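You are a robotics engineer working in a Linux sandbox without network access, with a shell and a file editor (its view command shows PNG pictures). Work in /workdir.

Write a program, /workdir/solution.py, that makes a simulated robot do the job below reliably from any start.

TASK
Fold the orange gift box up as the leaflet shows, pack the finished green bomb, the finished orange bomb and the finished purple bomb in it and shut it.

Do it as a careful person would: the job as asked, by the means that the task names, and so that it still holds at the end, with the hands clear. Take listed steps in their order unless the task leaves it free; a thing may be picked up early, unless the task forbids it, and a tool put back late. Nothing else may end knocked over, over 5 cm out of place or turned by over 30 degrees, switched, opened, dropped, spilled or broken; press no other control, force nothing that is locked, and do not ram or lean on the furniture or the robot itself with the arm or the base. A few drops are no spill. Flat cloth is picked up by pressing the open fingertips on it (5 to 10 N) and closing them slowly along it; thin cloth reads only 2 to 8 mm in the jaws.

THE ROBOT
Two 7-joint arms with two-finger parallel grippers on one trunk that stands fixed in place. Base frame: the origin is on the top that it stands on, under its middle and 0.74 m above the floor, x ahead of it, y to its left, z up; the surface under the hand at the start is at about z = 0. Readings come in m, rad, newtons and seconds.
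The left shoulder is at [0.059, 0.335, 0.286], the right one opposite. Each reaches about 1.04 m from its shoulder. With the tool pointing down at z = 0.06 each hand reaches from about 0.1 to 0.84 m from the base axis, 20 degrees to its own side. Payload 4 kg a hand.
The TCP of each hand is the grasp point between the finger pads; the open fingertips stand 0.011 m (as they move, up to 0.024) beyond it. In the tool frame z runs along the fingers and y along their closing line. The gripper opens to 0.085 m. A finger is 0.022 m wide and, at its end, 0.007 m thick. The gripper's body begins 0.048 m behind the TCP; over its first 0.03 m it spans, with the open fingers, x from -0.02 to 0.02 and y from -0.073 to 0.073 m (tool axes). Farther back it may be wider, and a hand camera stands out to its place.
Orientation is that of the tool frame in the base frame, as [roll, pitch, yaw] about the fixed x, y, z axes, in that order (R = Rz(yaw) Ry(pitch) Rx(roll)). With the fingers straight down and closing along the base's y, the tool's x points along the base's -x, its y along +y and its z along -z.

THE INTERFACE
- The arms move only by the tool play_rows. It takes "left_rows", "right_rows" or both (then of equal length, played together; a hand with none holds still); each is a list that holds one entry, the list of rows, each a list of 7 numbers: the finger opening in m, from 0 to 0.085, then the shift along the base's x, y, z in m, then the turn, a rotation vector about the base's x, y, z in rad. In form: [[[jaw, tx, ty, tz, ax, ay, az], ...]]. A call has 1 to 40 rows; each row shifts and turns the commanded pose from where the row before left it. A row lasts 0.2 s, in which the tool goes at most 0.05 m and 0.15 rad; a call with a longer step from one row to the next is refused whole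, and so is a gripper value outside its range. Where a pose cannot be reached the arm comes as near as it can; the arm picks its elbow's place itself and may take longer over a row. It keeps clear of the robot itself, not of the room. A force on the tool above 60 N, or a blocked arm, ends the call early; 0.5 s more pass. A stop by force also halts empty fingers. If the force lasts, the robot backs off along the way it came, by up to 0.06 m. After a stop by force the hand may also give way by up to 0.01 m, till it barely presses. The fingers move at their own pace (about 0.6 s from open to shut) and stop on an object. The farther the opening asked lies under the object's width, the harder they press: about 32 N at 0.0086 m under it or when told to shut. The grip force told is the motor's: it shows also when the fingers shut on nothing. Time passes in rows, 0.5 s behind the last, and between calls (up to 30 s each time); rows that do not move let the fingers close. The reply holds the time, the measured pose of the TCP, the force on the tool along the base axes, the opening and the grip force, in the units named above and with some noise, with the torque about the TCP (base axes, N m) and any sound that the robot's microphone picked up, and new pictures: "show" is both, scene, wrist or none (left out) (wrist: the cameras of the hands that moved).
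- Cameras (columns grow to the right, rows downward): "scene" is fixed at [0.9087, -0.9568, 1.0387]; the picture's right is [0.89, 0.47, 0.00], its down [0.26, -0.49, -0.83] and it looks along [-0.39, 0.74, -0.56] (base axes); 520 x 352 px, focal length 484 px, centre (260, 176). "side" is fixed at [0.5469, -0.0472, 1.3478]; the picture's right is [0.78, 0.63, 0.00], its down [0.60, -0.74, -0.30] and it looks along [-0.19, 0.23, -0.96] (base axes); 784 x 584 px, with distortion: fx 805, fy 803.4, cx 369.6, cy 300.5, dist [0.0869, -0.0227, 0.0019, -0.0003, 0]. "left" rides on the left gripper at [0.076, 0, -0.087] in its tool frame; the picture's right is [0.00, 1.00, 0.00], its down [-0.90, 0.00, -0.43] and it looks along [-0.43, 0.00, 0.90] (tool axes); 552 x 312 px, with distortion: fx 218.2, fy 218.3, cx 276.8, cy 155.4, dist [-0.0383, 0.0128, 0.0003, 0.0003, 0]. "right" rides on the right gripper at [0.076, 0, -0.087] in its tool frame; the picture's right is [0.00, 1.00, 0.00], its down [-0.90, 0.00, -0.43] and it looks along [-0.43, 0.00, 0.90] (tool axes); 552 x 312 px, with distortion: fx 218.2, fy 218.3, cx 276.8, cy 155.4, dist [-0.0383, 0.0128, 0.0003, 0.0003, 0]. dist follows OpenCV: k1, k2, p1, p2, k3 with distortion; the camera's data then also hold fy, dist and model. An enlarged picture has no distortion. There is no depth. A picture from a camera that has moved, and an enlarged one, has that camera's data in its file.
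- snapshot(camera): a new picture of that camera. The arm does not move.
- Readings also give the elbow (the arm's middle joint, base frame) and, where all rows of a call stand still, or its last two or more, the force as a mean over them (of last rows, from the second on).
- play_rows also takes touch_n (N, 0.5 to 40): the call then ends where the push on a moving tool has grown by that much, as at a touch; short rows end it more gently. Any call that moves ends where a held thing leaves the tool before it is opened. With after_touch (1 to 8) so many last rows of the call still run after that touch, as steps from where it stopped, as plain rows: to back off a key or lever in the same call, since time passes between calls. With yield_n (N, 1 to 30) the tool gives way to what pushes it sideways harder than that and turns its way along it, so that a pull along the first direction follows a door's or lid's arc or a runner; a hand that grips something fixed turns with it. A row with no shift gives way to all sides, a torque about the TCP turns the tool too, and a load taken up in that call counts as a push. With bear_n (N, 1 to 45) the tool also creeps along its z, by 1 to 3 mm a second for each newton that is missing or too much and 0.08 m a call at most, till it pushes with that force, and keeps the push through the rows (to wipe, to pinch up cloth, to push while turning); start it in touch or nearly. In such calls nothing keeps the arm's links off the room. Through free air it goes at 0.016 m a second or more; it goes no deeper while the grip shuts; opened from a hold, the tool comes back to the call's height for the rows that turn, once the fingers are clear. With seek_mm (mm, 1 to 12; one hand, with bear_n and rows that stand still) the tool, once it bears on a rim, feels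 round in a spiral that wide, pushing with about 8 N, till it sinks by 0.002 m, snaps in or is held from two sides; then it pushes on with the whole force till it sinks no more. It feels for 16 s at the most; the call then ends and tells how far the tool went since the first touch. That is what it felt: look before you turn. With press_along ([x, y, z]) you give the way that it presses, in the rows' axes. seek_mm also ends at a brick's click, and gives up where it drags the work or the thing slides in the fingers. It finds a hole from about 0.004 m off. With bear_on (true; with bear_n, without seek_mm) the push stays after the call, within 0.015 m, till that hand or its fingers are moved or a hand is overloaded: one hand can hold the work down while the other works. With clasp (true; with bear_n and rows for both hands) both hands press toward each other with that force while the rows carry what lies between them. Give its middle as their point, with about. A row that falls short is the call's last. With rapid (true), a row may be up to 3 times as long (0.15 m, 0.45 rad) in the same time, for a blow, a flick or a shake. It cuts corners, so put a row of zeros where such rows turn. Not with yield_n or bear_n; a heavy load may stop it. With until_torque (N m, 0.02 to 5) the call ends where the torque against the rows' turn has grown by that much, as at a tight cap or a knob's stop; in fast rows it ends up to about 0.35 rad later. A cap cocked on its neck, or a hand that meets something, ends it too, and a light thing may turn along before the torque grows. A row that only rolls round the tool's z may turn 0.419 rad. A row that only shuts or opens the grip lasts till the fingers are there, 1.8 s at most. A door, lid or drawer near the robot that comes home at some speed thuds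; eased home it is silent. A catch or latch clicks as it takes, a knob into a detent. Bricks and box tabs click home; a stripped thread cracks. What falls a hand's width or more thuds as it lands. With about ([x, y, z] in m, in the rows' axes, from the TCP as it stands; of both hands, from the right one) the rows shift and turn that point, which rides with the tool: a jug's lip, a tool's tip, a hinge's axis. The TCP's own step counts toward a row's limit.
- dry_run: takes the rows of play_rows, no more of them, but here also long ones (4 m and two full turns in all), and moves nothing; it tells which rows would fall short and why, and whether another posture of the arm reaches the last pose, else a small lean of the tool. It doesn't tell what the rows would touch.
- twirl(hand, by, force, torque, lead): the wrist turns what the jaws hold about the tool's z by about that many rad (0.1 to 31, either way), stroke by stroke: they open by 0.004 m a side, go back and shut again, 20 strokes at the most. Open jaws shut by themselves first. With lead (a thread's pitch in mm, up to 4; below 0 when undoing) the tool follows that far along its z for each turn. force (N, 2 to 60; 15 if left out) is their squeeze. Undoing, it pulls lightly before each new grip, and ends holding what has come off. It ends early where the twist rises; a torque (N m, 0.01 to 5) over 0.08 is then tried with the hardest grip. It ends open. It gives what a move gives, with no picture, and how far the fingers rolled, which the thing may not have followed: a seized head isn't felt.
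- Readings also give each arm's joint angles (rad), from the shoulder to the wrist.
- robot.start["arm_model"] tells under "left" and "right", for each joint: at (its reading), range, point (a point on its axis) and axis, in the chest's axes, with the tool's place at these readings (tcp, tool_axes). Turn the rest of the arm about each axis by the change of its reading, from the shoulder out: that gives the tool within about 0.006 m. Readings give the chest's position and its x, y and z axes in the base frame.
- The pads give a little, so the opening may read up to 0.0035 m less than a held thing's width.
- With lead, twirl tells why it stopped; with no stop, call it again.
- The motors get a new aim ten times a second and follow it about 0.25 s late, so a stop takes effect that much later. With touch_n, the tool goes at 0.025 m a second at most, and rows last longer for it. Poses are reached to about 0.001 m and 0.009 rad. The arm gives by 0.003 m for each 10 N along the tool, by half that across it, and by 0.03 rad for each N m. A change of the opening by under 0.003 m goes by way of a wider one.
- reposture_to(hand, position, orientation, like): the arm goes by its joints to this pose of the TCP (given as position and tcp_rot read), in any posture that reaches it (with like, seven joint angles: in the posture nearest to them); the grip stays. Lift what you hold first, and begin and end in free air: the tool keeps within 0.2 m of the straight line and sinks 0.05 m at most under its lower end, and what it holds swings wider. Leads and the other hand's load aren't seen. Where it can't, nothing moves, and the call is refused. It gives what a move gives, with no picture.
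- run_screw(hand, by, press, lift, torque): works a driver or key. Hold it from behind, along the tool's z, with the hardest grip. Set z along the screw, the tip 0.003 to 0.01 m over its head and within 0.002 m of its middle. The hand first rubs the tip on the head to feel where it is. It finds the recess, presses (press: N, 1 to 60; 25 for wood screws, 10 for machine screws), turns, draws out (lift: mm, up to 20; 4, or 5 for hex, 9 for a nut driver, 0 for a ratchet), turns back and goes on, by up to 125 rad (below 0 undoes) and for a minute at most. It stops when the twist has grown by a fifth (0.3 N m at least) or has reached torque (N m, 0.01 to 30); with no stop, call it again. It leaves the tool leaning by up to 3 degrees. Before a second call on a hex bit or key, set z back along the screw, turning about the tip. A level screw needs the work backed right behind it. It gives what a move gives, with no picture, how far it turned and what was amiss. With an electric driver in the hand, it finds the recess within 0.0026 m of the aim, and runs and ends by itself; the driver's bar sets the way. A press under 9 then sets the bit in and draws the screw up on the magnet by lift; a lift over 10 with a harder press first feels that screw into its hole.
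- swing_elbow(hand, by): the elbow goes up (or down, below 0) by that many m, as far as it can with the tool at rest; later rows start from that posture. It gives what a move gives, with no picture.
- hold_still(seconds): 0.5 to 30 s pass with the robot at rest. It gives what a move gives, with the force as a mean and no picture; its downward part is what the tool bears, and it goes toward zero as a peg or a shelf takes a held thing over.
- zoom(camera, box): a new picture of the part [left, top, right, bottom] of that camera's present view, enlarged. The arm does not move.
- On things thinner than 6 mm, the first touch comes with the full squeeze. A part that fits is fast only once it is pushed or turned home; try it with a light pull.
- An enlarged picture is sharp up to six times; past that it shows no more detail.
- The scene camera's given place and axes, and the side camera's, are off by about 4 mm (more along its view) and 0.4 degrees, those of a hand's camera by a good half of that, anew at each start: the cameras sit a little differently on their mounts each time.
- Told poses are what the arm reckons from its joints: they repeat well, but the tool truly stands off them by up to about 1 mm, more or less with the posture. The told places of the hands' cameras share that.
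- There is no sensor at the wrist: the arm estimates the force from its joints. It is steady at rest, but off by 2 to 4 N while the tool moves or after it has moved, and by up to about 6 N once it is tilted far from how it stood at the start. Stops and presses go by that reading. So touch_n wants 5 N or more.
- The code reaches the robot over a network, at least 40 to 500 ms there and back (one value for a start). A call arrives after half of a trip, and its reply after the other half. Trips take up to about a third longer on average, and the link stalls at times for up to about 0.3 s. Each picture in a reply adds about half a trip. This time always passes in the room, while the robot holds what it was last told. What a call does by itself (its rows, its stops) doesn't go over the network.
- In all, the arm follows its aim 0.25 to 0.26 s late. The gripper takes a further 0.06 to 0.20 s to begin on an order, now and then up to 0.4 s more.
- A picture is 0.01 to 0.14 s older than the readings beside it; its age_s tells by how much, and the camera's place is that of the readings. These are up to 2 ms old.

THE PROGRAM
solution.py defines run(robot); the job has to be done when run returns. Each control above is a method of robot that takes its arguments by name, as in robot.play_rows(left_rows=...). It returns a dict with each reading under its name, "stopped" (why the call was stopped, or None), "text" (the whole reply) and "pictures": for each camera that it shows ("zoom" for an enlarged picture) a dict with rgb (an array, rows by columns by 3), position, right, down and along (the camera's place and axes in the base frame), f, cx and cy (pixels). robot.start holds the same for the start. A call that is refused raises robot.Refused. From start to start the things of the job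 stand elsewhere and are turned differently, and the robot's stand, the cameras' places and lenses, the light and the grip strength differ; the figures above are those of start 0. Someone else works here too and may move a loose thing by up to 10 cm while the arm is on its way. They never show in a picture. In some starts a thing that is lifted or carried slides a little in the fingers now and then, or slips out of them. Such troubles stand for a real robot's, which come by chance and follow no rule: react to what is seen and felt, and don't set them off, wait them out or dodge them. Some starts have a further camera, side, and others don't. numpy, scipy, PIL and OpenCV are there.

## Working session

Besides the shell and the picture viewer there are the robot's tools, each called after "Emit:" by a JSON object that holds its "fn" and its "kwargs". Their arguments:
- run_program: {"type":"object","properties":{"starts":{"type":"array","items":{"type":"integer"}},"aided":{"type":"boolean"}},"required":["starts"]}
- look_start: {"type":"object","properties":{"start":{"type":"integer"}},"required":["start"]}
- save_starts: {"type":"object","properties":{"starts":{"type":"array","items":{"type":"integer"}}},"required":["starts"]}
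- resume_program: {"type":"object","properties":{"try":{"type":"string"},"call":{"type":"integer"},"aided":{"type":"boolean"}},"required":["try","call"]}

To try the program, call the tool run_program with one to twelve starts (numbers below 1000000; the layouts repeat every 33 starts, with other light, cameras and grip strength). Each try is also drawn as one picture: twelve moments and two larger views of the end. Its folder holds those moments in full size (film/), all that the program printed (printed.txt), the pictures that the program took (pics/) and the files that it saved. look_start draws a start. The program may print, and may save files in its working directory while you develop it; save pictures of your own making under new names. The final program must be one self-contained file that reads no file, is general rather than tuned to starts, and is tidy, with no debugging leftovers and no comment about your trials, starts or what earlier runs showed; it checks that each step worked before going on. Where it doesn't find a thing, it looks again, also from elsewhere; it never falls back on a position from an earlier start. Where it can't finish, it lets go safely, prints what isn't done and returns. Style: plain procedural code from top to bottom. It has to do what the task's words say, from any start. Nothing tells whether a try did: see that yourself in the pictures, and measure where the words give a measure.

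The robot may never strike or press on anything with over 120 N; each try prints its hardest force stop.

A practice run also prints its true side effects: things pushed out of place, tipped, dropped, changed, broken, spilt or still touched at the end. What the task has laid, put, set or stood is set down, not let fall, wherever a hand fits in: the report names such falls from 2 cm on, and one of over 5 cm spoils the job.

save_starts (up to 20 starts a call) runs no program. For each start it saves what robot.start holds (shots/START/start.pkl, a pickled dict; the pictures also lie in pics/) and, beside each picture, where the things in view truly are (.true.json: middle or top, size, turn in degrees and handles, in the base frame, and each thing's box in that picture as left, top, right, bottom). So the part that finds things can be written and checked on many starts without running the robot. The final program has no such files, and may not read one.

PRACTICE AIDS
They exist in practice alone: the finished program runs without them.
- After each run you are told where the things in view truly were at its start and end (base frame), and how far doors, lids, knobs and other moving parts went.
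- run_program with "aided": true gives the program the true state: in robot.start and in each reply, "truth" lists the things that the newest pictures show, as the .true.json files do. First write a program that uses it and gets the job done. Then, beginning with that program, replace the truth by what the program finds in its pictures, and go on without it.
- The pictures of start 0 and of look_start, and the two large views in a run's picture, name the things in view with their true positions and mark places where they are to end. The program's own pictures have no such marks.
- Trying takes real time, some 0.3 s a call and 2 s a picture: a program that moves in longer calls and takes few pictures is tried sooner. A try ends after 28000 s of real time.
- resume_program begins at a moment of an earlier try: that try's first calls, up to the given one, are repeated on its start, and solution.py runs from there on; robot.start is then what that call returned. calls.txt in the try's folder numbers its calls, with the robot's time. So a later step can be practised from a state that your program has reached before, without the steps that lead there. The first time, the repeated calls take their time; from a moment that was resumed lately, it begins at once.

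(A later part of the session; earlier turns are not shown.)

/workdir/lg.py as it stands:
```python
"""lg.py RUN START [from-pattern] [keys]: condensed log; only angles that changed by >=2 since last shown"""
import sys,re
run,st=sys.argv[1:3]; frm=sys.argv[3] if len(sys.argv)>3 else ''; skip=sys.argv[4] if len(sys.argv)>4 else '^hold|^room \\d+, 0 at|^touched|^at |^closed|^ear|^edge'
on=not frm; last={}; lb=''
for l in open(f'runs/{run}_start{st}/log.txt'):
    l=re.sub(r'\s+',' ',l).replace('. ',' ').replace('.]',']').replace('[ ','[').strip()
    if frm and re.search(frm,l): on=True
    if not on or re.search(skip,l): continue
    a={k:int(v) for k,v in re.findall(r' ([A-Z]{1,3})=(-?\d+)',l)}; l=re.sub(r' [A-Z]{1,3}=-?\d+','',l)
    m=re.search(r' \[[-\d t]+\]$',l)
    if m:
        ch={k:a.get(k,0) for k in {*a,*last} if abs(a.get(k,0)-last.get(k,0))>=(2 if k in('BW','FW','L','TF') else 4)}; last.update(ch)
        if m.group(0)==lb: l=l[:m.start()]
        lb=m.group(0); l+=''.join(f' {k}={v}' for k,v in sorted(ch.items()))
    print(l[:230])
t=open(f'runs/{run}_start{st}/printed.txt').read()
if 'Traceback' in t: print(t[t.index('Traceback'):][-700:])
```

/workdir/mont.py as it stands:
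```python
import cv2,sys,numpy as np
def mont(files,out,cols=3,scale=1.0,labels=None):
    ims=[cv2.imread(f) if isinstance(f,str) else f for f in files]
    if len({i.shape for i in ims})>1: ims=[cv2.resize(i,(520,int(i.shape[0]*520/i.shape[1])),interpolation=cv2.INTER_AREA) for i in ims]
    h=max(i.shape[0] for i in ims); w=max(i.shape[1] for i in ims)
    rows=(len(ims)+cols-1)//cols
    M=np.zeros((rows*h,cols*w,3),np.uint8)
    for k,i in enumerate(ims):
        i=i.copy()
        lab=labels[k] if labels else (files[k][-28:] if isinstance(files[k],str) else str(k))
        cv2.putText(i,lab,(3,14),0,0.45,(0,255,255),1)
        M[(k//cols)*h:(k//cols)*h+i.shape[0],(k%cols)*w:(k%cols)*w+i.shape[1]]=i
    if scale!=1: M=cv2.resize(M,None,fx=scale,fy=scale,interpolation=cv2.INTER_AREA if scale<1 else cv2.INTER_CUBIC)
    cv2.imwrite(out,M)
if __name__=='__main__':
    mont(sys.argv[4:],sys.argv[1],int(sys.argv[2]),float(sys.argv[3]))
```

```bash
cd /workdir; cat src/d_place.py
```

```text
# ---------------------------------------------------------------- where to work
# A `room` is a function that tells, for many poses of the box, how far some steps stay from all limits (-inf once it is under `least`).

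# Balls that cover a hand: x, y and the distance behind the fingertips in the tool frame, and the radius.
HAND_BALLS = np.array([[0, 0, 8, 13], [0, 0, 45, 28], [0, 42, 78, 24], [0, -42, 78, 24], [0, 0, 130, 45], [80, 0, 122, 24],
                       [55, 25, 172, 30], [55, -25, 172, 30], [0, 0, 230, 45], [0, 0, 333, 50]], float)


def hand_balls(tcp, axes):
    return tcp[..., None, :] + (HAND_BALLS[:, :3] * [1, 1, -1] + [0, 0, 24]) @ axes.T


def rehearse(steps):
    """The poses, in the box's frame, that each side's hand takes in these steps, those taken together, and the spots that are pressed on."""
    kept = S.box, S.aim, S.holder
    S.box, S.aim, S.rehearsal = (0, 0, 90), dict(S.aim), []
    for step, *arguments in steps:
        step(*arguments)
    poses, pairs = {side: [] for side in SIDES}, []
    for key in S.rehearsal:
        for side in SIDES:
            if key.get(arm(side)):
                place, axes = to_box(key[arm(side)][0]), turn(z=-90) @ key[arm(side)][1]
                for before, was in poses[side][-1:]:
                    swing = Rotation.from_matrix(axes @ was.T).as_rotvec(degrees=True)
                    if 50 < np.linalg.norm(place - before) and np.linalg.norm(swing) < 60:
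                        poses[side].append(((place + before) / 2, turn(*swing / 2) @ was))
                poses[side].append((place, axes))
        if all(poses.values()):
            pairs.append([poses[side][-1] for side in SIDES])
    pressed = [to_box(key['pressed']) for key in S.rehearsal if 'pressed' in key]
    (S.box, S.aim, S.holder), S.rehearsal = kept, None
    return poses, pairs, pressed


def thinned(rows, size):
    """One of the rows for each cell of that size."""
    return rows[np.unique(np.round(rows / size), axis=0, return_index=True)[1]]


def dot(a, b):
    return (a * b).sum(-1, keepdims=True)


def elbow_for(hand, wrist):
    """Where the elbow is when it is up."""
    length = np.linalg.norm(wrist - SHOULDER[hand], axis=-1, keepdims=True)
    out = (wrist - SHOULDER[hand]) / length
    up = [0, 0, 1] - out * out[..., 2:]
    run = np.clip((UPPER_ARM ** 2 - FOREARM ** 2 + length ** 2) / (2 * length), -UPPER_ARM, UPPER_ARM)
    return SHOULDER[hand] + run * out + up * np.sqrt((UPPER_ARM ** 2 - run ** 2) / (dot(up, up) + 1e-9))


def reach_margin(hand, tcp, fingers, camera):
    """How far, in mm or quarter degrees, an arm with its elbow up is from the trunk and from the limits of its elbow and wrist."""
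    wrist = tcp - WRIST_BACK * fingers
    shoulder, out = SHOULDER[hand][:2], (wrist - SHOULDER[hand])[..., :2]
    from_trunk = np.linalg.norm(shoulder + out * np.clip(-dot(shoulder, out) / (dot(out, out) + 1), 0, 1), axis=-1, keepdims=True)
    length, forearm = np.linalg.norm(wrist - SHOULDER[hand], axis=-1, keepdims=True), (wrist - elbow_for(hand, wrist)) / FOREARM
    bend = np.degrees(np.arccos(np.clip(dot(forearm, fingers), -1, 1)))
    roll = np.degrees(np.arccos(np.clip(dot(forearm, camera) / (sin(bend) + 1e-6), -1, 1)))
    ahead = np.maximum(wrist[..., :1] + 20, out[..., 1:] * np.sign(shoulder[1]))
    from_other = np.linalg.norm((wrist - SHOULDER[other(hand)])[..., :2], axis=-1, keepdims=True)
    return np.min([from_trunk - 70, from_other - 170, ahead, length - 250, 720 - length, 4 * (112 - bend), 4 * (bend - 8), 4 * (168 - roll)], 0)[..., 0]


def clearance(x, y, z, radius, obstacles):
    """How far balls stay from the obstacles; heights are known better and count more."""
    return np.min([np.maximum(on_map(distance, x, y) - radius, 3 * (z - height - radius)) for distance, height in obstacles], 0).min(-1)


def hand_room(hand, tcp, axes, obstacles):
    """How much room a hand and its arm have at these places of the TCP."""
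    return np.minimum(clearance(*np.moveaxis(hand_balls(tcp, axes), -1, 0), HAND_BALLS[:, 3], obstacles),
                      reach_margin(hand, tcp, axes[:, 2], axes[:, 0]))


def card_points(shapes):
    """Points along the card's edges, for each of these sets of crease angles."""
    return thinned(np.concatenate([along_outline(outline, 25)[0] for angles in shapes for outline in folded(angles).values()]), 20)


def card_room(boxes, card):
    """How far the card stays from other things; lying flat it passes under the robot."""
    room = clearance(*placed_at(card, boxes), card[:, 2], 5, S.things)
    raised = card[card[:, 2] > 10]
    return np.minimum(room, clearance(*placed_at(raised, boxes), raised[:, 2], -5, ROBOT_PARTS)) if len(raised) else room


def table_room(boxes, card, pressed=()):
    """How far the floor, the spots that are pressed on and, with some to spare, the card's middle lie from the table's edge."""
    support = np.array([[90, 25, 0], [-90, 25, 0], [90, -25, 0], [-90, -25, 0], *pressed, card.mean(0)])
    return (on_map(S.table, *placed_at(support, boxes)) - np.r_[np.full(len(support) - 1, 5), 42]).min(-1)


def ball_room(boxes, balls):
    return clearance(*placed_at(balls, boxes), balls[:, 2], balls[:, 3], S.things + ROBOT_PARTS)


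def as_row(pose):
    """A pose as nine numbers of like weight: its TCP, the way of its fingers and the way to its camera."""
    return [*pose[0], *(300 * pose[1][:, 2]), *(100 * pose[1][:, 0])]


def from_rows(rows, boxes):
    """The TCPs, fingers and cameras of such rows in the base frame, for many poses of the box."""
    return [np.stack(np.broadcast_arrays(*placed_at(part, boxes * [shift, shift, 1]), part[:, 2]), -1)
            for part, shift in ((rows[:, :3], 1), (rows[:, 3:6] / 300, 0), (rows[:, 6:9] / 100, 0))]


def arm_room(boxes, rows, side, hand):
    """The reach of the given hand, or else of the hand on that side of the box."""
    room = np.zeros(len(boxes))
    for name in HANDS:
        mine = np.full(len(boxes), name == hand) if hand else (side * sin(boxes[:, 2]) > 0) == (name == 'left')
        room[mine] = reach_margin(name, *from_rows(rows, boxes[mine])).min(-1)
    return room


def arms_apart(boxes, pairs):
    """How far each arm stays from the other arm and its hand, and the box from a turn at which the hands would change sides."""
    ends, chains = [np.stack(from_rows(rows, boxes)) for rows in (pairs[:, :9], pairs[:, 9:])], []
    for hand, (mine, others) in zip(HANDS, (ends, ends[::-1])):
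        tcp, fingers, _ = np.where(sin(boxes[:, 2, None, None]) > 0, mine, others)
        wrist = tcp - WRIST_BACK * fingers
        elbow = elbow_for(hand, wrist)
        chains.append([(SHOULDER[hand] + elbow) / 2, elbow, (elbow + wrist) / 2, wrist, (2 * wrist + tcp) / 3])
    gaps = [np.linalg.norm(a - b, axis=-1).min(-1) for i, a in enumerate(chains[0]) for j, b in enumerate(chains[1]) if min(i, j) < 3]
    return np.minimum(np.min(gaps, 0) - 130, 200 * abs(sin(boxes[:, 2])) - 10)


def room_within(limits):
    def room(boxes, least=-np.inf):
        margin = np.min([np.full(len(boxes), 99.)] + [apart(boxes, place) - 15 for place in S.too_tight], 0)
        for limit, *arguments in limits:
            for part in np.array_split(np.flatnonzero(margin >= least), len(boxes) // 3000 + 1):
                margin[part] = np.minimum(margin[part], limit(boxes[part], *arguments))
        return np.where(margin < least, -np.inf, margin)
    return room


def room_for(steps, shapes, hand=None):
    """The room of these steps, in which the card takes these shapes; with `hand`, that hand does them alone."""
    poses, pairs, pressed = rehearse(steps)
    limits = [(table_room, card_points(shapes[:1]), pressed), (card_room, card_points(shapes))]
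    for side in filter(poses.get, SIDES):
        balls = np.concatenate([np.c_[hand_balls(*pose), HAND_BALLS[:, 3]] for pose in poses[side]])
        limits += [(arm_room, thinned(np.array([as_row(pose) for pose in poses[side]]), 40), side, hand), (ball_room, thinned(balls, 20))]
    if pairs:
        limits += [(arms_apart, thinned(np.array([as_row(a) + as_row(b) for a, b in pairs]), 70))]
    return room_within(limits)


def any_of(rooms):
    return lambda boxes, least=-np.inf: np.max([room(boxes, least) for room in rooms], 0)


def all_of(rooms):
    return lambda boxes, least=-np.inf: room_within([(room, least) for room in rooms])(boxes, least)


def roomiest(rooms):
    """The key of the first room that is ample where the box now is, else of the largest."""
    return max(rooms, key=lambda key: min(rooms[key](S.box[None])[0], 25))


def lattice(*ranges):
    return np.stack(np.meshgrid(*ranges, indexing='ij'), -1).reshape(-1, len(ranges)).astype(float)


def offset(a, b):
    """The step from the pose b of the box to a."""
    step = np.array(a, float) - b
    step[..., 2] = wrap(step[..., 2])
    return step


def apart(a, b):
    """How far two poses of the box lie apart, as its outer parts feel it."""
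    return np.linalg.norm(offset(a, b) * [1, 1, 2.6], axis=-1)


def best_place(room, effort=lambda boxes: 0):
    """The best pose of the box and the room that it leaves: the best few of a coarse grid are each improved on ever finer ones."""
    def ranked(boxes, least):
        margin = room(boxes, least)
        order = np.argsort(0.07 * abs(wrap(boxes[:, 2] - 90)) + 0.015 * apart(boxes, S.box) + effort(boxes) - np.minimum(margin, 24))
        return boxes[order], margin[order]

    places = lattice(range(115, 520, 15), range(-360, 361, 20), range(-175, 180, 10))
    for least in (-12, -40, -150):
        boxes, margin = ranked(places, least)
        if margin[0] > -np.inf:
            break
    seeds, boxes = [], boxes[margin > -np.inf]
    while len(boxes) and len(seeds) < 16:
        seeds.append(boxes[0])
        boxes = boxes[apart(boxes, boxes[0]) > 25 + 8 * len(seeds)]
    around = lattice(range(-10, 11, 5), range(-12, 13, 6), range(-6, 7, 3))
    boxes, margin = ranked((np.array(seeds)[:, None] + around).reshape(-1, 3), least)
    boxes, margin = ranked(boxes[0] + around / 2, least)
    return boxes[0], margin[0]


# ---------------------------------------------------------------- moving the box

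def park(hand):
    """Take a hand out of the other's way."""
    travel({hand: world_pose([330, 1.55 * SHOULDER[hand][1], 300], pointing_down(0))})


def make_pushes():
    """Pushes on the flat blank's edges: the panel, the spot, the way into the card, and the blank's move after each stretch."""
    middle, radius, stretches = np.array([0., 48., 0.]), 168., np.array([0, 8, 16, 28, 44, 62, 82, 105, 130])
    pushes = []
    for side in SIDES:
        for panel, X, Y, inward in (
                ('front', 30, -119, 90), ('front', 80, -119, 90), (('ear', side, -1), 151.5, -84, 180), (('ear', side, 1), 151.5, 84, 180),
                (('inner', side), 188, -49, 90), (('inner', side), 228, -47, 90), (('inner', side), 188, 49, -90),
                (('inner', side), 228, 47, -90), (('inner', side), 248.5, -28, 180), (('inner', side), 248.5, 28, 180),
                (('wing', side), 158, 179, 180), (('wing', side), 135, 201, -110), ('tuck', 94, 245, 180), ('tuck', 45, 282, -90)):
            spot, normal = np.array([side * X, Y, 0.]), np.array([side * cos(inward), sin(inward), 0.])
            for slant in (-12, 0, 12):
                way = turn(z=slant) @ normal
                spin = np.cross(spot - middle, way)[2] / radius ** 2
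                moves = [[*(middle + t * np.sinc(spin * t / 2 / np.pi) * turn(z=np.degrees(spin * t / 2)) @ way
                            - turn(z=np.degrees(spin * t)) @ middle)[:2], np.degrees(spin * t)]
                         for t in stretches / np.hypot(1, spin * radius)]
                pushes.append((panel, spot, normal, moves))
    return pushes


def composed(boxes, moves):
    """Poses of the box after moves given in its own frame."""
    c, s = cos(boxes[..., 2]), sin(boxes[..., 2])
    return boxes + np.stack(np.broadcast_arrays(c * moves[..., 0] - s * moves[..., 1], s * moves[..., 0] + c * moves[..., 1], moves[..., 2]), -1)


def tabulated(function):
    """A quick stand-in for a function of the box's pose."""
    table = np.stack([function(lattice(range(40, 581, 15), range(-450, 451, 15), [yaw])).reshape(37, 61) for yaw in range(-180, 181, 6)], -1)
    return lambda boxes: ndimage.map_coordinates(table, np.moveaxis((offset(boxes, 0) - [40, -450, -180]) / [15, 15, 6], -1, 0), order=1, cval=-99)


def cell_of(boxes, centre):
    """The poses' cells in a grid that is finest around the centre."""
    steps = offset(boxes, centre) * [1, 1, 2.6]
    return np.int32(np.clip(np.rint(np.sign(steps) * np.sqrt(abs(steps) / 1.5)), -20, 20) + 20) @ [41 * 41, 41, 1]


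def push_search():
    """A function that searches all series of pushes. It yields, push by push, the poses newly reached (one for each cell around a centre),
    the nearest first, and the first push of the series to that one: the hand, its axes, the spot, the way in and the blank's poses."""
    shape, card = folded(S.angles), card_points([S.angles])
    spots, normals, moves = map(np.array, zip(*[push[1:] for push in make_pushes() if shape[push[0]][:, 2].max() < 4]))
    clear = tabulated(lambda boxes: np.minimum(card_room(boxes, card), table_room(boxes, card) + 8))
    ground, ways = np.stack([MAP_X, MAP_Y, 0 * MAP_X], -1), [(hand, pointing_down(yaw)) for yaw in (0, 90, -90) for hand in HANDS]
    finger_rooms = np.stack([np.min([hand_room(hand, ground + [0, 0, 24], axes, S.things + ROBOT_PARTS), S.table - 6,
                                     reach_margin(hand, ground + [0, 0, 160], axes[:, 2], axes[:, 0])], 0) for hand, axes in ways], -1)
    finger_rooms = np.minimum(finger_rooms, 30 + 10 * np.array([axes[0, 0] for _, axes in ways]))
    for hand, place in S.out_of_reach:
        finger_rooms[disc(*place[:2], 50) < 0, HANDS.index(hand)::2] = -1

    def search(centre):
        beam, firsts, seen, least = S.box[None], None, [], min(clear(S.box[None])[0] - 2, 8)
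        while len(beam):
            boxes = composed(beam[:, None, None], moves)
            tips = composed(boxes, (spots - 14 * normals)[:, None])
            rooms = np.minimum.accumulate(on_map(finger_rooms, tips[..., 0], tips[..., 1]), 2)
            free = np.logical_and.accumulate(clear(boxes) > least, -1) & (rooms.max(-1) > 8)
            free[..., 0] = False
            found = np.argwhere(free)[np.argsort(apart(boxes[free], centre))]
            cells, index = np.unique(cell_of(boxes[tuple(found.T)], centre), return_index=True)
            found = found[np.sort(index[~np.isin(cells, seen)])]
            firsts = [firsts[i] if firsts else (*ways[rooms[i, j, k].argmax()], spots[j], normals[j], boxes[i, j, :k + 1]) for i, j, k in found]
            beam, seen = boxes[tuple(found.T)], np.union1d(seen, cells)
            if firsts:
                yield beam, firsts[0]
    return search


def plan_push(search, goal):
    """The first of a few pushes that bring the blank nearest to the goal."""
    best = apart(S.box, goal), None
    for count, (boxes, first) in enumerate(search(goal), 1):
        best = min(best, (apart(boxes[0], goal) + 5 * count, first), key=lambda plan: plan[0])
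        if best[0] < 5 * count + 8:
            break
    return best[1]


def push_blank(hand, axes, spot, normal, boxes):
    def finger(box, off=0., z=-1.):
        way = turn(z=box[2]) @ normal
        return world_pose(to_world(spot, box) - way * (off + abs(way @ axes) @ [11, 7, 0]) + [0, 0, z], axes)

    hover = max(card_points([S.angles])[:, 2].max() + 30, 130)
    park(other(hand))
    try:
        travel({hand: finger(boxes[0], 6, hover)})
        move(hand, [finger(boxes[0], 6, 25), (finger(boxes[0], 6), 4)] + [finger(box) for box in boxes] + [finger(boxes[-1], 4)], step=7)
    except Failed:
        S.out_of_reach.append((hand, measured(hand)[0]))
        raise
    move(hand, [finger(boxes[-1], 4, hover)])
    S.box = boxes[-1]
    dbg('pushed to %s' % S.box, hand)


def push_into(room, slack):
    """Push the blank, with a look after each push, to the best place that pushes can reach."""
    search, pushes = push_search(), np.full(41 ** 3, 100)
    for count, (boxes, _) in enumerate(search(S.box), 1):
        pushes[cell_of(boxes, S.box)] = count
    goal, margin = best_place(room, lambda boxes: 0.7 * pushes[cell_of(boxes, S.box)])
    dbg('room %.0f, %.0f at %s' % (room(S.box[None])[0], margin, goal))
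    for count in range(40):
        push = room(S.box[None])[0] < min(margin, 20) - slack - count / 4 and plan_push(search, goal)
        if not push:
            break
        push_blank(*push)
        look_from_above()


def on_front_wall(side, yaw, Z=45, gap=0, box=None):
    box = S.box if box is None else box
    return world_pose(to_world([side * 30, -51, Z], box), pointing_down(box[2] + yaw), gap)


def reach_front_wall(side, yaw):
    move(arm(side), [on_front_wall(side, yaw, 200), on_front_wall(side, yaw)])


def plan_carry(goal):
    """The grip and the box's poses for the first stretch of a way to the goal, straight or by one stop, on which all has room."""
    def stretches(starts, ends):
        ways = starts[..., None, :] + np.linspace(0, 1, 13)[:, None] * offset(ends, starts)[..., None, :]
        margins = np.array([room(ways[:, 1:].reshape(-1, 3), -30).reshape(len(ways), -1).min(1) for room in rooms])
        return ways, margins.argmax(0), margins.max(0)

    grips = [(hand, side, yaw) for hand in HANDS for side in SIDES for yaw in (0, 180)]
    rooms = [room_for([(reach_front_wall, side, yaw)], [S.angles], hand) for hand, side, yaw in grips]
    stops = goal[None]
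    if stretches(S.box, stops)[2][0] < 5:
        stops = np.r_[stops, lattice(range(130, 520, 25), range(-360, 361, 30), range(-180, 180, 15))]
        stops = stops[(any_of(rooms)(stops, 5) > 0) | (apart(stops, goal) == 0)]
    ways, best, margins = stretches(S.box, stops)
    choice = np.argmax(np.min([margins, stretches(stops, goal)[2]], 0).clip(-99, 10) - 0.01 * (apart(stops, S.box) + apart(stops, goal)))
    return *grips[best[choice]], ways[choice]


def carry(hand, side, yaw, way):
    """Slide the box along a way, holding it by its front wall."""
    park(other(hand))
    travel({hand: on_front_wall(side, yaw, 200, 30)})
    move(hand, [on_front_wall(side, yaw, 45, 30), (on_front_wall(side, yaw), 6)])
    move(hand, [on_front_wall(side, yaw, 47, 0, box) for box in way[::2]] + [on_front_wall(side, yaw, 45, 0, way[-1])], step=12)
    S.box = way[-1]
    move(hand, [(on_front_wall(side, yaw, 45, 30), 4), on_front_wall(side, yaw, 200, 30)])
    dbg('carried to %s' % S.box, hand)


def carry_into(room, slack):
    goal, margin = best_place(room)
    dbg('room %.0f, %.0f at %s' % (room(S.box[None])[0], margin, goal))
    for _ in range(4):
        if room(S.box[None])[0] < min(margin, 20) - slack and apart(S.box, goal) > 5:
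            carry(*plan_carry(goal))
            look_from_above()


def make_room(room, slack=5):
    """Push or carry the box until the coming steps have room, bring the hands to its sides and look at it."""
    if room(S.box[None])[0] < 10:
        (carry_into if angle('front') > 70 else push_into)(room, slack)
    if room(S.box[None])[0] < -35:
        raise Failed('there is no room for the next step')
    travel({arm(side): ready(side) for side in SIDES})
    look()
```

```bash
cd /workdir; for s in 160 161; do echo "=== $s"; python3 lg.py 064 $s '' '^closed|^touched|^lifted' | head -64 | cut -c1-220; done; cat world.py; cat mock2.py
```

```text
=== 160
#8 survey 0.96 t=29 err[-0.7 -1.5 -0.4] [([1.5, 1.2, -6.9, 2.3, 1 , 1.2]), ([1 , -0 , -3.7, 0 , -0.7, 0.7])]
green [312 305 37.5] 0.58
purple [448 186 37.5] 0.57
orange [381 242 37.5] 0.64
room -61, 23 at [280 -145 59.5] [175 -195 59]
pushed to [141.5 -154 81.6] r [228 -63 130] F[-0 0 -1] g0 [137 -153 77]
#10 look 0.95 t=66 err[-1.1 -0.5 0.2]
pushed to [205.3 -202.7 44.4] r [188 64 130] F[-1 -0 -2] g0 [199 -208 45]
#12 look 0.96 t=95 err[-0.8 -0.9 -0.4]
pushed to [155.6 -136.2 81 ] l [229 -63 131] F[3 -2 -1] g0 [158 -147 68]
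#14 look 0.95 t=120 err[-1.2 -0.4 -0.1]
pushed to [208.5 -193.1 41.4] r [188 63 130] F[0 -1 -1] g0 [194 -200 41]
#16 look 0.98 t=147 err[-0.3 -1.1 -0.5]
pushed to [156.3 -125.5 77 ] l [228 -65 132] F[2 0 -1] g0 [166 -140 60]
#18 look 0.96 t=173 err[-1.5 -0.5 -0.2]
pushed to [201.6 -179.8 39.1] r [189 64 130] F[-1 -0 0] g0 [190 -185 38]
#20 look 0.96 t=198 err[-0 -0.7 -0 ]
pushed to [156 -108.6 74.4] l [229 -66 131] F[3 1 0] g0 [166 -126 57]
#22 look 0.97 t=224 err[-0.9 -0.6 0.2]
pushed to [142.6 -92.7 74.6] r [228 -65 130] F[0 -2 -0] g0 [140 -95 71]
#24 look 0.96 t=249 err[-1.4 -0.3 0.3]
pushed to [202.5 -151.4 38.5] r [189 63 130] F[-0 -0 -2] g0 [215 -152 45]
#26 look 0.98 t=278 err[-0.5 -1.1 -0 ]
pushed to [171.4 -80.7 81.4] r [227 -65 130] F[-2 -0 0] g0 [173 -86 64]
#28 look 0.96 t=307 err[-1.4 -0.5 0.1]
pushed to [220.3 -135.4 37.7] r [189 63 130] F[-0 -1 -1] g0 [223 -136 40]
#30 look 0.99 t=334 err[-0.6 -1.4 0.2]
pushed to [185.4 -61.7 76.6] r [228 -67 130] F[-1 1 0] g0 [189 -69 60]
#32 look 0.95 t=364 err[-1 -0.4 0.4]
pushed to [158.9 -43 77.4] r [228 -67 130] F[1 -0 -0] g0 [159 -43 76]
#34 look 0.95 t=390 err[-1.6 -0.7 0 ]
pushed to [225.7 -94.3 43.3] r [188 62 130] F[-0 0 -2] g0 [229 -98 47]
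#36 look 0.97 t=417 err[-0.3 -1.1 -0.2]
pushed to [197.6 -57.6 69.3] l [228 -66 132] F[-0 -0 -0] g0 [212 -71 56]
#38 look 0.97 t=443 err[-0.9 -1.1 0 ]
pushed to [196.8 -47 68.4] l [229 -65 133] F[2 -1 -0] g0 [205 -56 61]
#40 look 0.94 t=467 err[-0.7 -0.4 0.4]
pushed to [174.8 -30.5 78.4] r [227 -65 129] F[-0 1 0] g0 [173 -33 77]
#42 look 0.97 t=492 err[-0.6 -0.2 0.3]
pushed to [188.5 39.9 96.6] l [-164 -86 134] F[1 -2 -1] g0 [177 -27 79]
#44 look 0.98 t=518 err[-1 -1.1 0.1]
pushed to [177.5 -89.6 79.6] r [164 82 129] F[-1 -0 0] g0 [176 -85 82]
#46 look 0.95 t=541 err[-1.1 -0.5 -0.3]
pushed to [183.6 -46.2 92.1] l [-164 -88 133] F[1 -3 -1] g0 [184 -65 87]
#48 look 0.95 t=562 err[-0.6 -0.5 0.1]
pushed to [187.4 -40.1 93.7] l [-162 -87 133] F[1 -1 0] g0 [186 -61 88]
#50 look 0.95 t=583 err[-1.2 -0.9 0.1]
pushed to [249.1 -86.9 61.7] r [188 64 130] F[1 -1 -1] g0 [237 -101 61]
#52 look 0.96 t=608 err[-0.8 -0.6 0 ]
pushed to [189.3 -51.8 90.5] r [226 -63 128] F[1 -0 -1] g0 [184 -62 88]
#54 look 0.96 t=636 err[-0.8 -0.3 0.1]
pushed to [234.5 -79.4 67.4] r [187 65 130] F[-1 -1 -0] g0 [231 -86 67]
#56 look 0.96 t=662 err[-0.8 -0.6 -0.2]
pushed to [285 -170.9 52.3] r [139 213 130] F[1 -2 -2] g0 [277 -173 51]
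#58 look 0.97 t=688 err[0.3 -1.4 0.1]
pushed to [217 -119.7 86.8] l [228 -65 133] F[0 -2 -0] g0 [269 -164 56]
#60 look 0.99 t=713 err[0.6 -1.2 -0.1]
#62 look 0.95 t=719 err[1.1 -0.7 -0.1]
front crease -1 1
hold l [-26 98 7] F[7 7 35] g0 [269 -165 56]
#63 look 1.00 t=726 err[0.8 -2.7 0.1]
#65 look 0.96 t=762 err[0 -0.8 -0.1]/-0
== creasing the front wall [270 -165 56]
#67 look 0.96 t=763 err[0.1 -0.6 -0.2]
=== 161
#8 survey 0.96 t=36 err[-0.8 -0.9 -0.4] [([0 , -0.6, -5.4, -1.8, 0.4, 1.9]), ([1 , 0.3, -0.5, -1.2, 0.2, -0.6])]
green [322 290 37.5] 0.59
purple [436 150 37.5] 0.58
orange [381 216 37.5] 0.68
room -28, 21 at [275 -154 58] [231 -112 67]
pushed to [266.3 -152.6 54.8] r [140 216 131] F[-1 -1 -1] g0 [258 -157 55]
#10 look 0.98 t=74 err[-0 -1.5 0.6]
pushed to [215.9 -104.5 85 ] l [229 -65 131] F[-1 0 2] g0 [217 -111 72]
#12 look 0.95 t=102 err[-0.1 -1.3 -0.4]
pushed to [171.3 -87.6 94.1] r [228 -63 130] F[-1 1 -1] g0 [169 -91 93]
#14 look 0.93 t=132 err[-1.1 -0.3 0.2]
pushed to [234.2 -110.5 66.8] r [188 66 131] F[1 -0 -1] g0 [234 -112 69]
#16 look 0.97 t=161 err[-0.1 -1.6 -0.1]
pushed to [271.7 -151.9 57.2] r [140 216 130] F[0 -0 -1] g0 [270 -142 60]
#18 look 0.99 t=189 err[-0.3 -1.8 0.3]
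pushed to [278 -156.8 58.1] r [141 217 131] F[-0 -0 0] g0 [278 -150 59]
#20 look 0.98 t=215 err[0.1 -1.8 -0 ]
#22 look 0.96 t=222 err[-0.2 -1.2 0 ]
front crease -1 1
hold l [-25 98 7] F[5 3 35] g0 [277 -151 59]
#23 look 0.98 t=232 err[0.1 -1.9 0.2]
#25 look 0.97 t=271 err[0.3 -1.1 0.1]/20
== creasing the front wall [277 -150 59] FW=20
#27 look 0.96 t=274 err[0.1 -1.1 0.1]
hold l [-27 99 7] F[4 2 35] g0 [277 -151 59]
#28 look 0.98 t=284 err[-0.4 -2.4 0.2]
#30 look 0.94 t=305 err[-0.9 -0.6 0.2]/22/23/23
== creasing the back wall [274 -149 59 t23] BW=23 FW=22
#32 look 0.94 t=310 err[-0.9 -0.3 0.1]
back wall (175, 38, 30) -1 [1, -1]
hold l [181 -5 9] F[0 4 42] g76 [277 -152 59] BW=9
#33 look 0.92 t=318 err[-1.2 -3.7 0.3]/0
stood r [111 227 111] F[-0 -0 -0] g0 [288 -157 61] BW=34 L=25 TF=-9
held r [49 9 25] F[-0 1 7] g0 BW=149 L=27 LBE=-26 RBE=-26
#35 look 0.90 t=390 err[0.3 -1.2 -0.4]/93/27 E++=-12/-12 E-+=-13/-12
== standing the back wall up [287 -157 62] BW=93 LBE=-12 RBE=-12
room 4, 24 at [220 -138 89.5]
pushed to [282 -164.5 61.2] l [265 -29 240] F[0 -1 -0] g0 [284 -163 61]
#37 look 0.88 t=425 err[0.1 -1 0.5]
pushed to [223.8 -138.7 89.1] l [228 -62 246] F[-2 -0 -1] g0 [241 -156 93] BW=87
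#39 look 0.88 t=455 err[0.1 -1.6 -0.1]
#41 look 0.90 t=464 err[0.5 -1.4 -0.1]
front wall (175, 38, 30) -1 1
hold l [182 -4 9] F[6 -3 42] g76 [240 -158 93]
#42 look 0.94 t=472 err[0.3 -1.5 0.2]
held r [-32 -15 24] F[-2 -1 8] g0 [237 -158 92] FW=150 LFE=-28 RFE=-28
#44 look 0.92 t=519 err[0.3 -1.1 -0.1]/90 E+-=-11/-13 E--=-8/-13
== standing the front wall up [238 -159 92] FW=90 LFE=-13 RFE=-13
room -7, 25 at [232.5 -129 103.5]
carried to [232.5 -129 103.5] l [30 -50 200] F[-1 -0 -0] g30 [232 -128 103] BW=82
#46 look 0.74 t=545 err[-0.9 -1 0.5]
#48 look 0.92 t=554 err[-0.5 -0.6 0.5]
hold l [18 2 5] F[6 4 43] g70
#49 look 0.85 t=565 err[-0.3 -1.6 0.7]
ear r [-75 28 15] F[-1 -1 0] g0 [232 -128 104] LBE=152
ear r [-74 -30 16] F[-1 1 0] g0 [232 -129 104] FW=82 LBE=90 LFE=159
#51 look 0.91 t=614 err[0.4 -0.8 -0.4]/82/82 E-+=87/90 E--=95/94
== turning the ears in LFE=94
room -223, 25 at [240 -12 -25]
carried to [205 -90 30] l [30 -51 200] F[0 1 1] g30 [207 -90 30] FW=90
#53 look 0.95 t=643 err[-1 -0.4 -0.1]
carried to [240 -12 -25] l [31 -51 200] F[1 -2 0] g30 [242 -13 -25]
#55 look 0.95 t=669 err[-1.2 -1.6 0.1]
#57 look 0.94 t=679 err[0.3 -1.6 -0.2]
"""true layouts for offline planning"""
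import json,glob,numpy as np
def loadG():
    G={}; exec(''.join(open(f).read() for f in sorted(glob.glob('src/[a-y]_*.py'))),G)
    for k in 'dbg dbg_note dbg_stop dbg_view dbg_look log'.split(): G[k]=lambda *a,**k:None
    return G
TAB={int(k):v for k,v in json.load(open('tables.json')).items()}
TAB.update({2:[0,432,-660],23:[0,476,-404],28:[-45,372,-505],29:[-45,372,-505],18:[0,730,-500],30:[0,730,-520]})
def truth(s):
    d={}
    for f in glob.glob(f'shots/{s}/pics/*.true.json'):
        for t in json.load(open(f))['things']: d[t['name']]=t
    return d
def setup(G,s):
    S=G['S']; d=truth(s); X,Y=G['MAP_X'],G['MAP_Y']; cos,sin=G['cos'],G['sin']
    def rect(cx,cy,a,hu,hv): return (abs((X-cx)*cos(a)+(Y-cy)*sin(a))<hu)&(abs(-(X-cx)*sin(a)+(Y-cy)*cos(a))<hv)
    a,e,v0=TAB[s][:3]; a=round(a/45)*45; u,v=e-400,v0+550
    S.table=-G['distance_from'](rect(u*cos(a)-v*sin(a),u*sin(a)+v*cos(a),a,400,550))
    B={c:1000*np.array(d[f'finished {c} bomb']['centre']) for c in('green','orange','purple')}; S.bombs=B; w=B['purple']-B['green']
    S.things=[(np.min([G['disc'](*p[:2],30) for p in B.values()],0),74),(G['distance_from'](rect(*B['orange'][:2],G['angle_of'](*w[:2]),140,60)),13)]
    if s in(18,30): cx,cy,a={18:(571,-46,-104),30:(568,135,-94)}[s]; S.things.append((G['distance_from'](rect(cx,cy,a,215,90)),280))
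    b=d['orange gift box']; S.box=np.array([1000*b['centre'][0],1000*b['centre'][1],b['yaw']])
    for h in G['HANDS']: S.aim[h]=G['ready'](1)
    S.last={h+k:v for h in G['HANDS'] for k,v in(('_position',[0,0,0]),('_tcp_rot',[0,0,0]),('_finger_gap',0))}
"""kinematic test of the whole flow on true layouts with noisy pushes: mock2.py N..."""
import sys,time,world,glob
src=open('mock.py').read()
exec(open('solution.py').read())
exec(src[src.index('class Mock'):src.index('def dbg_look')])
def dbg_look(*a): pass
rng=np.random.default_rng(int(__import__('os').environ.get('SEED',0))); OUT=[]; WORST={}; STAGE=['']
def log(*a): OUT.append(' '.join(' '.join(map(str,a)).split()))
def survey():
    keep=S.last,dict(S.aim); world.setup(globals(),N); S.last,S.aim=keep
    S.board=S.things[1][0]; S.leaflet=S.things[2][0] if len(S.things)>2 else disc(0,0,-1000); S.angles={}; S.hoped={}; note_things()
def follow(v,reach=0): S.angles={**S.angles,**S.hoped}; S.hoped={}; return True
def seek_bomb(v,c,near): return near,(0 if in_box(near) else .7)
def take_view(h): pass
_pb=push_blank
def push_blank(hand,axes,spot,normal,boxes):
    _pb(hand,axes,spot,normal,boxes); d=offset(boxes[-1],boxes[0]); L=apart(boxes[-1],boxes[0])
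    S.box=boxes[0]+d*[*[1-abs(rng.normal(0,.1))]*2,1.05-abs(rng.normal(0,.2))]+rng.normal(0,1,3)*[1,1,.3]*(1+.04*L)
    c=card_room(S.box[None],card_points([S.angles]))[0]
    if c<-3: log('  TOUCH %.0f'%c)
_rows=Mock.play_rows
def rows(s,**k):
    if S.table is not None:
      for h in HANDS:
        p,ax=s.p[h][0].copy(),s.p[h][1]
        for r in (k.get(h+'_rows') or [[]])[0]:
            p=p+r[1:4]; ax=Rotation.from_rotvec(r[4:]).as_matrix()@ax
            m=reach_margin(h,1000*p,ax[:,2],ax[:,0]); b=hand_balls(1000*p,ax); c=clearance(*b.T,HAND_BALLS[:,3],[t for t in S.things if t[1]>100]+ROBOT_PARTS)
            f=sys._getframe(1); names=[]
            while f: names.append(f.f_code.co_name); f=f.f_back
            who='<'.join([n for n in names if n not in('call','play','move','touch')][:2])
            for tag,v in(('reach',m),('hit',c)):
                if v<WORST.get((tag,who),(0,))[0]: WORST[tag,who]=round(float(v)),h[0],(1000*p).round()
    return _rows(s,**k)
Mock.play_rows=rows
for N in map(int,sys.argv[1:]):
    OUT.clear(); WORST.clear(); S.table=None; t=time.time(); print('==== layout',N,end=' '); run(Mock())
    s=''
    for l in OUT:
        if l.startswith('room'): s+='\n  '+l.replace('. ',' ').replace('.]',']')+' '
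        elif l.startswith('pushed'): s+='p'+(l[9:].split(']')[0].replace('. ',' ')+']' if __import__('os').environ.get('V') else '')
        elif l.startswith('carried'): s+='c'
        elif l.startswith('=='): s+=' '+l.split()[1][:5]+'-'+l.split()[-2][:4]
        elif 'TOUCH' in l or 'FAILED' in l or l.startswith(("grip","back wall")): s+=' ('+l+')'
    print(s[1:]); print('  cpu %.0f clock %.0f'%(time.time()-t,S.last['clock']),*['\n  ! %s %s %s'%(*k,v) for k,v in WORST.items()],flush=True)
```

```bash
cd /workdir; python3 mont.py v/a.png 3 0.8 runs/064_start146/film/{00,05,08}* runs/064_start157/film/{00,08,11}*  runs/064_start160/film/{00,06,08}* runs/064_start161/film/{00,07,09}*
```

```text
(no output)
```

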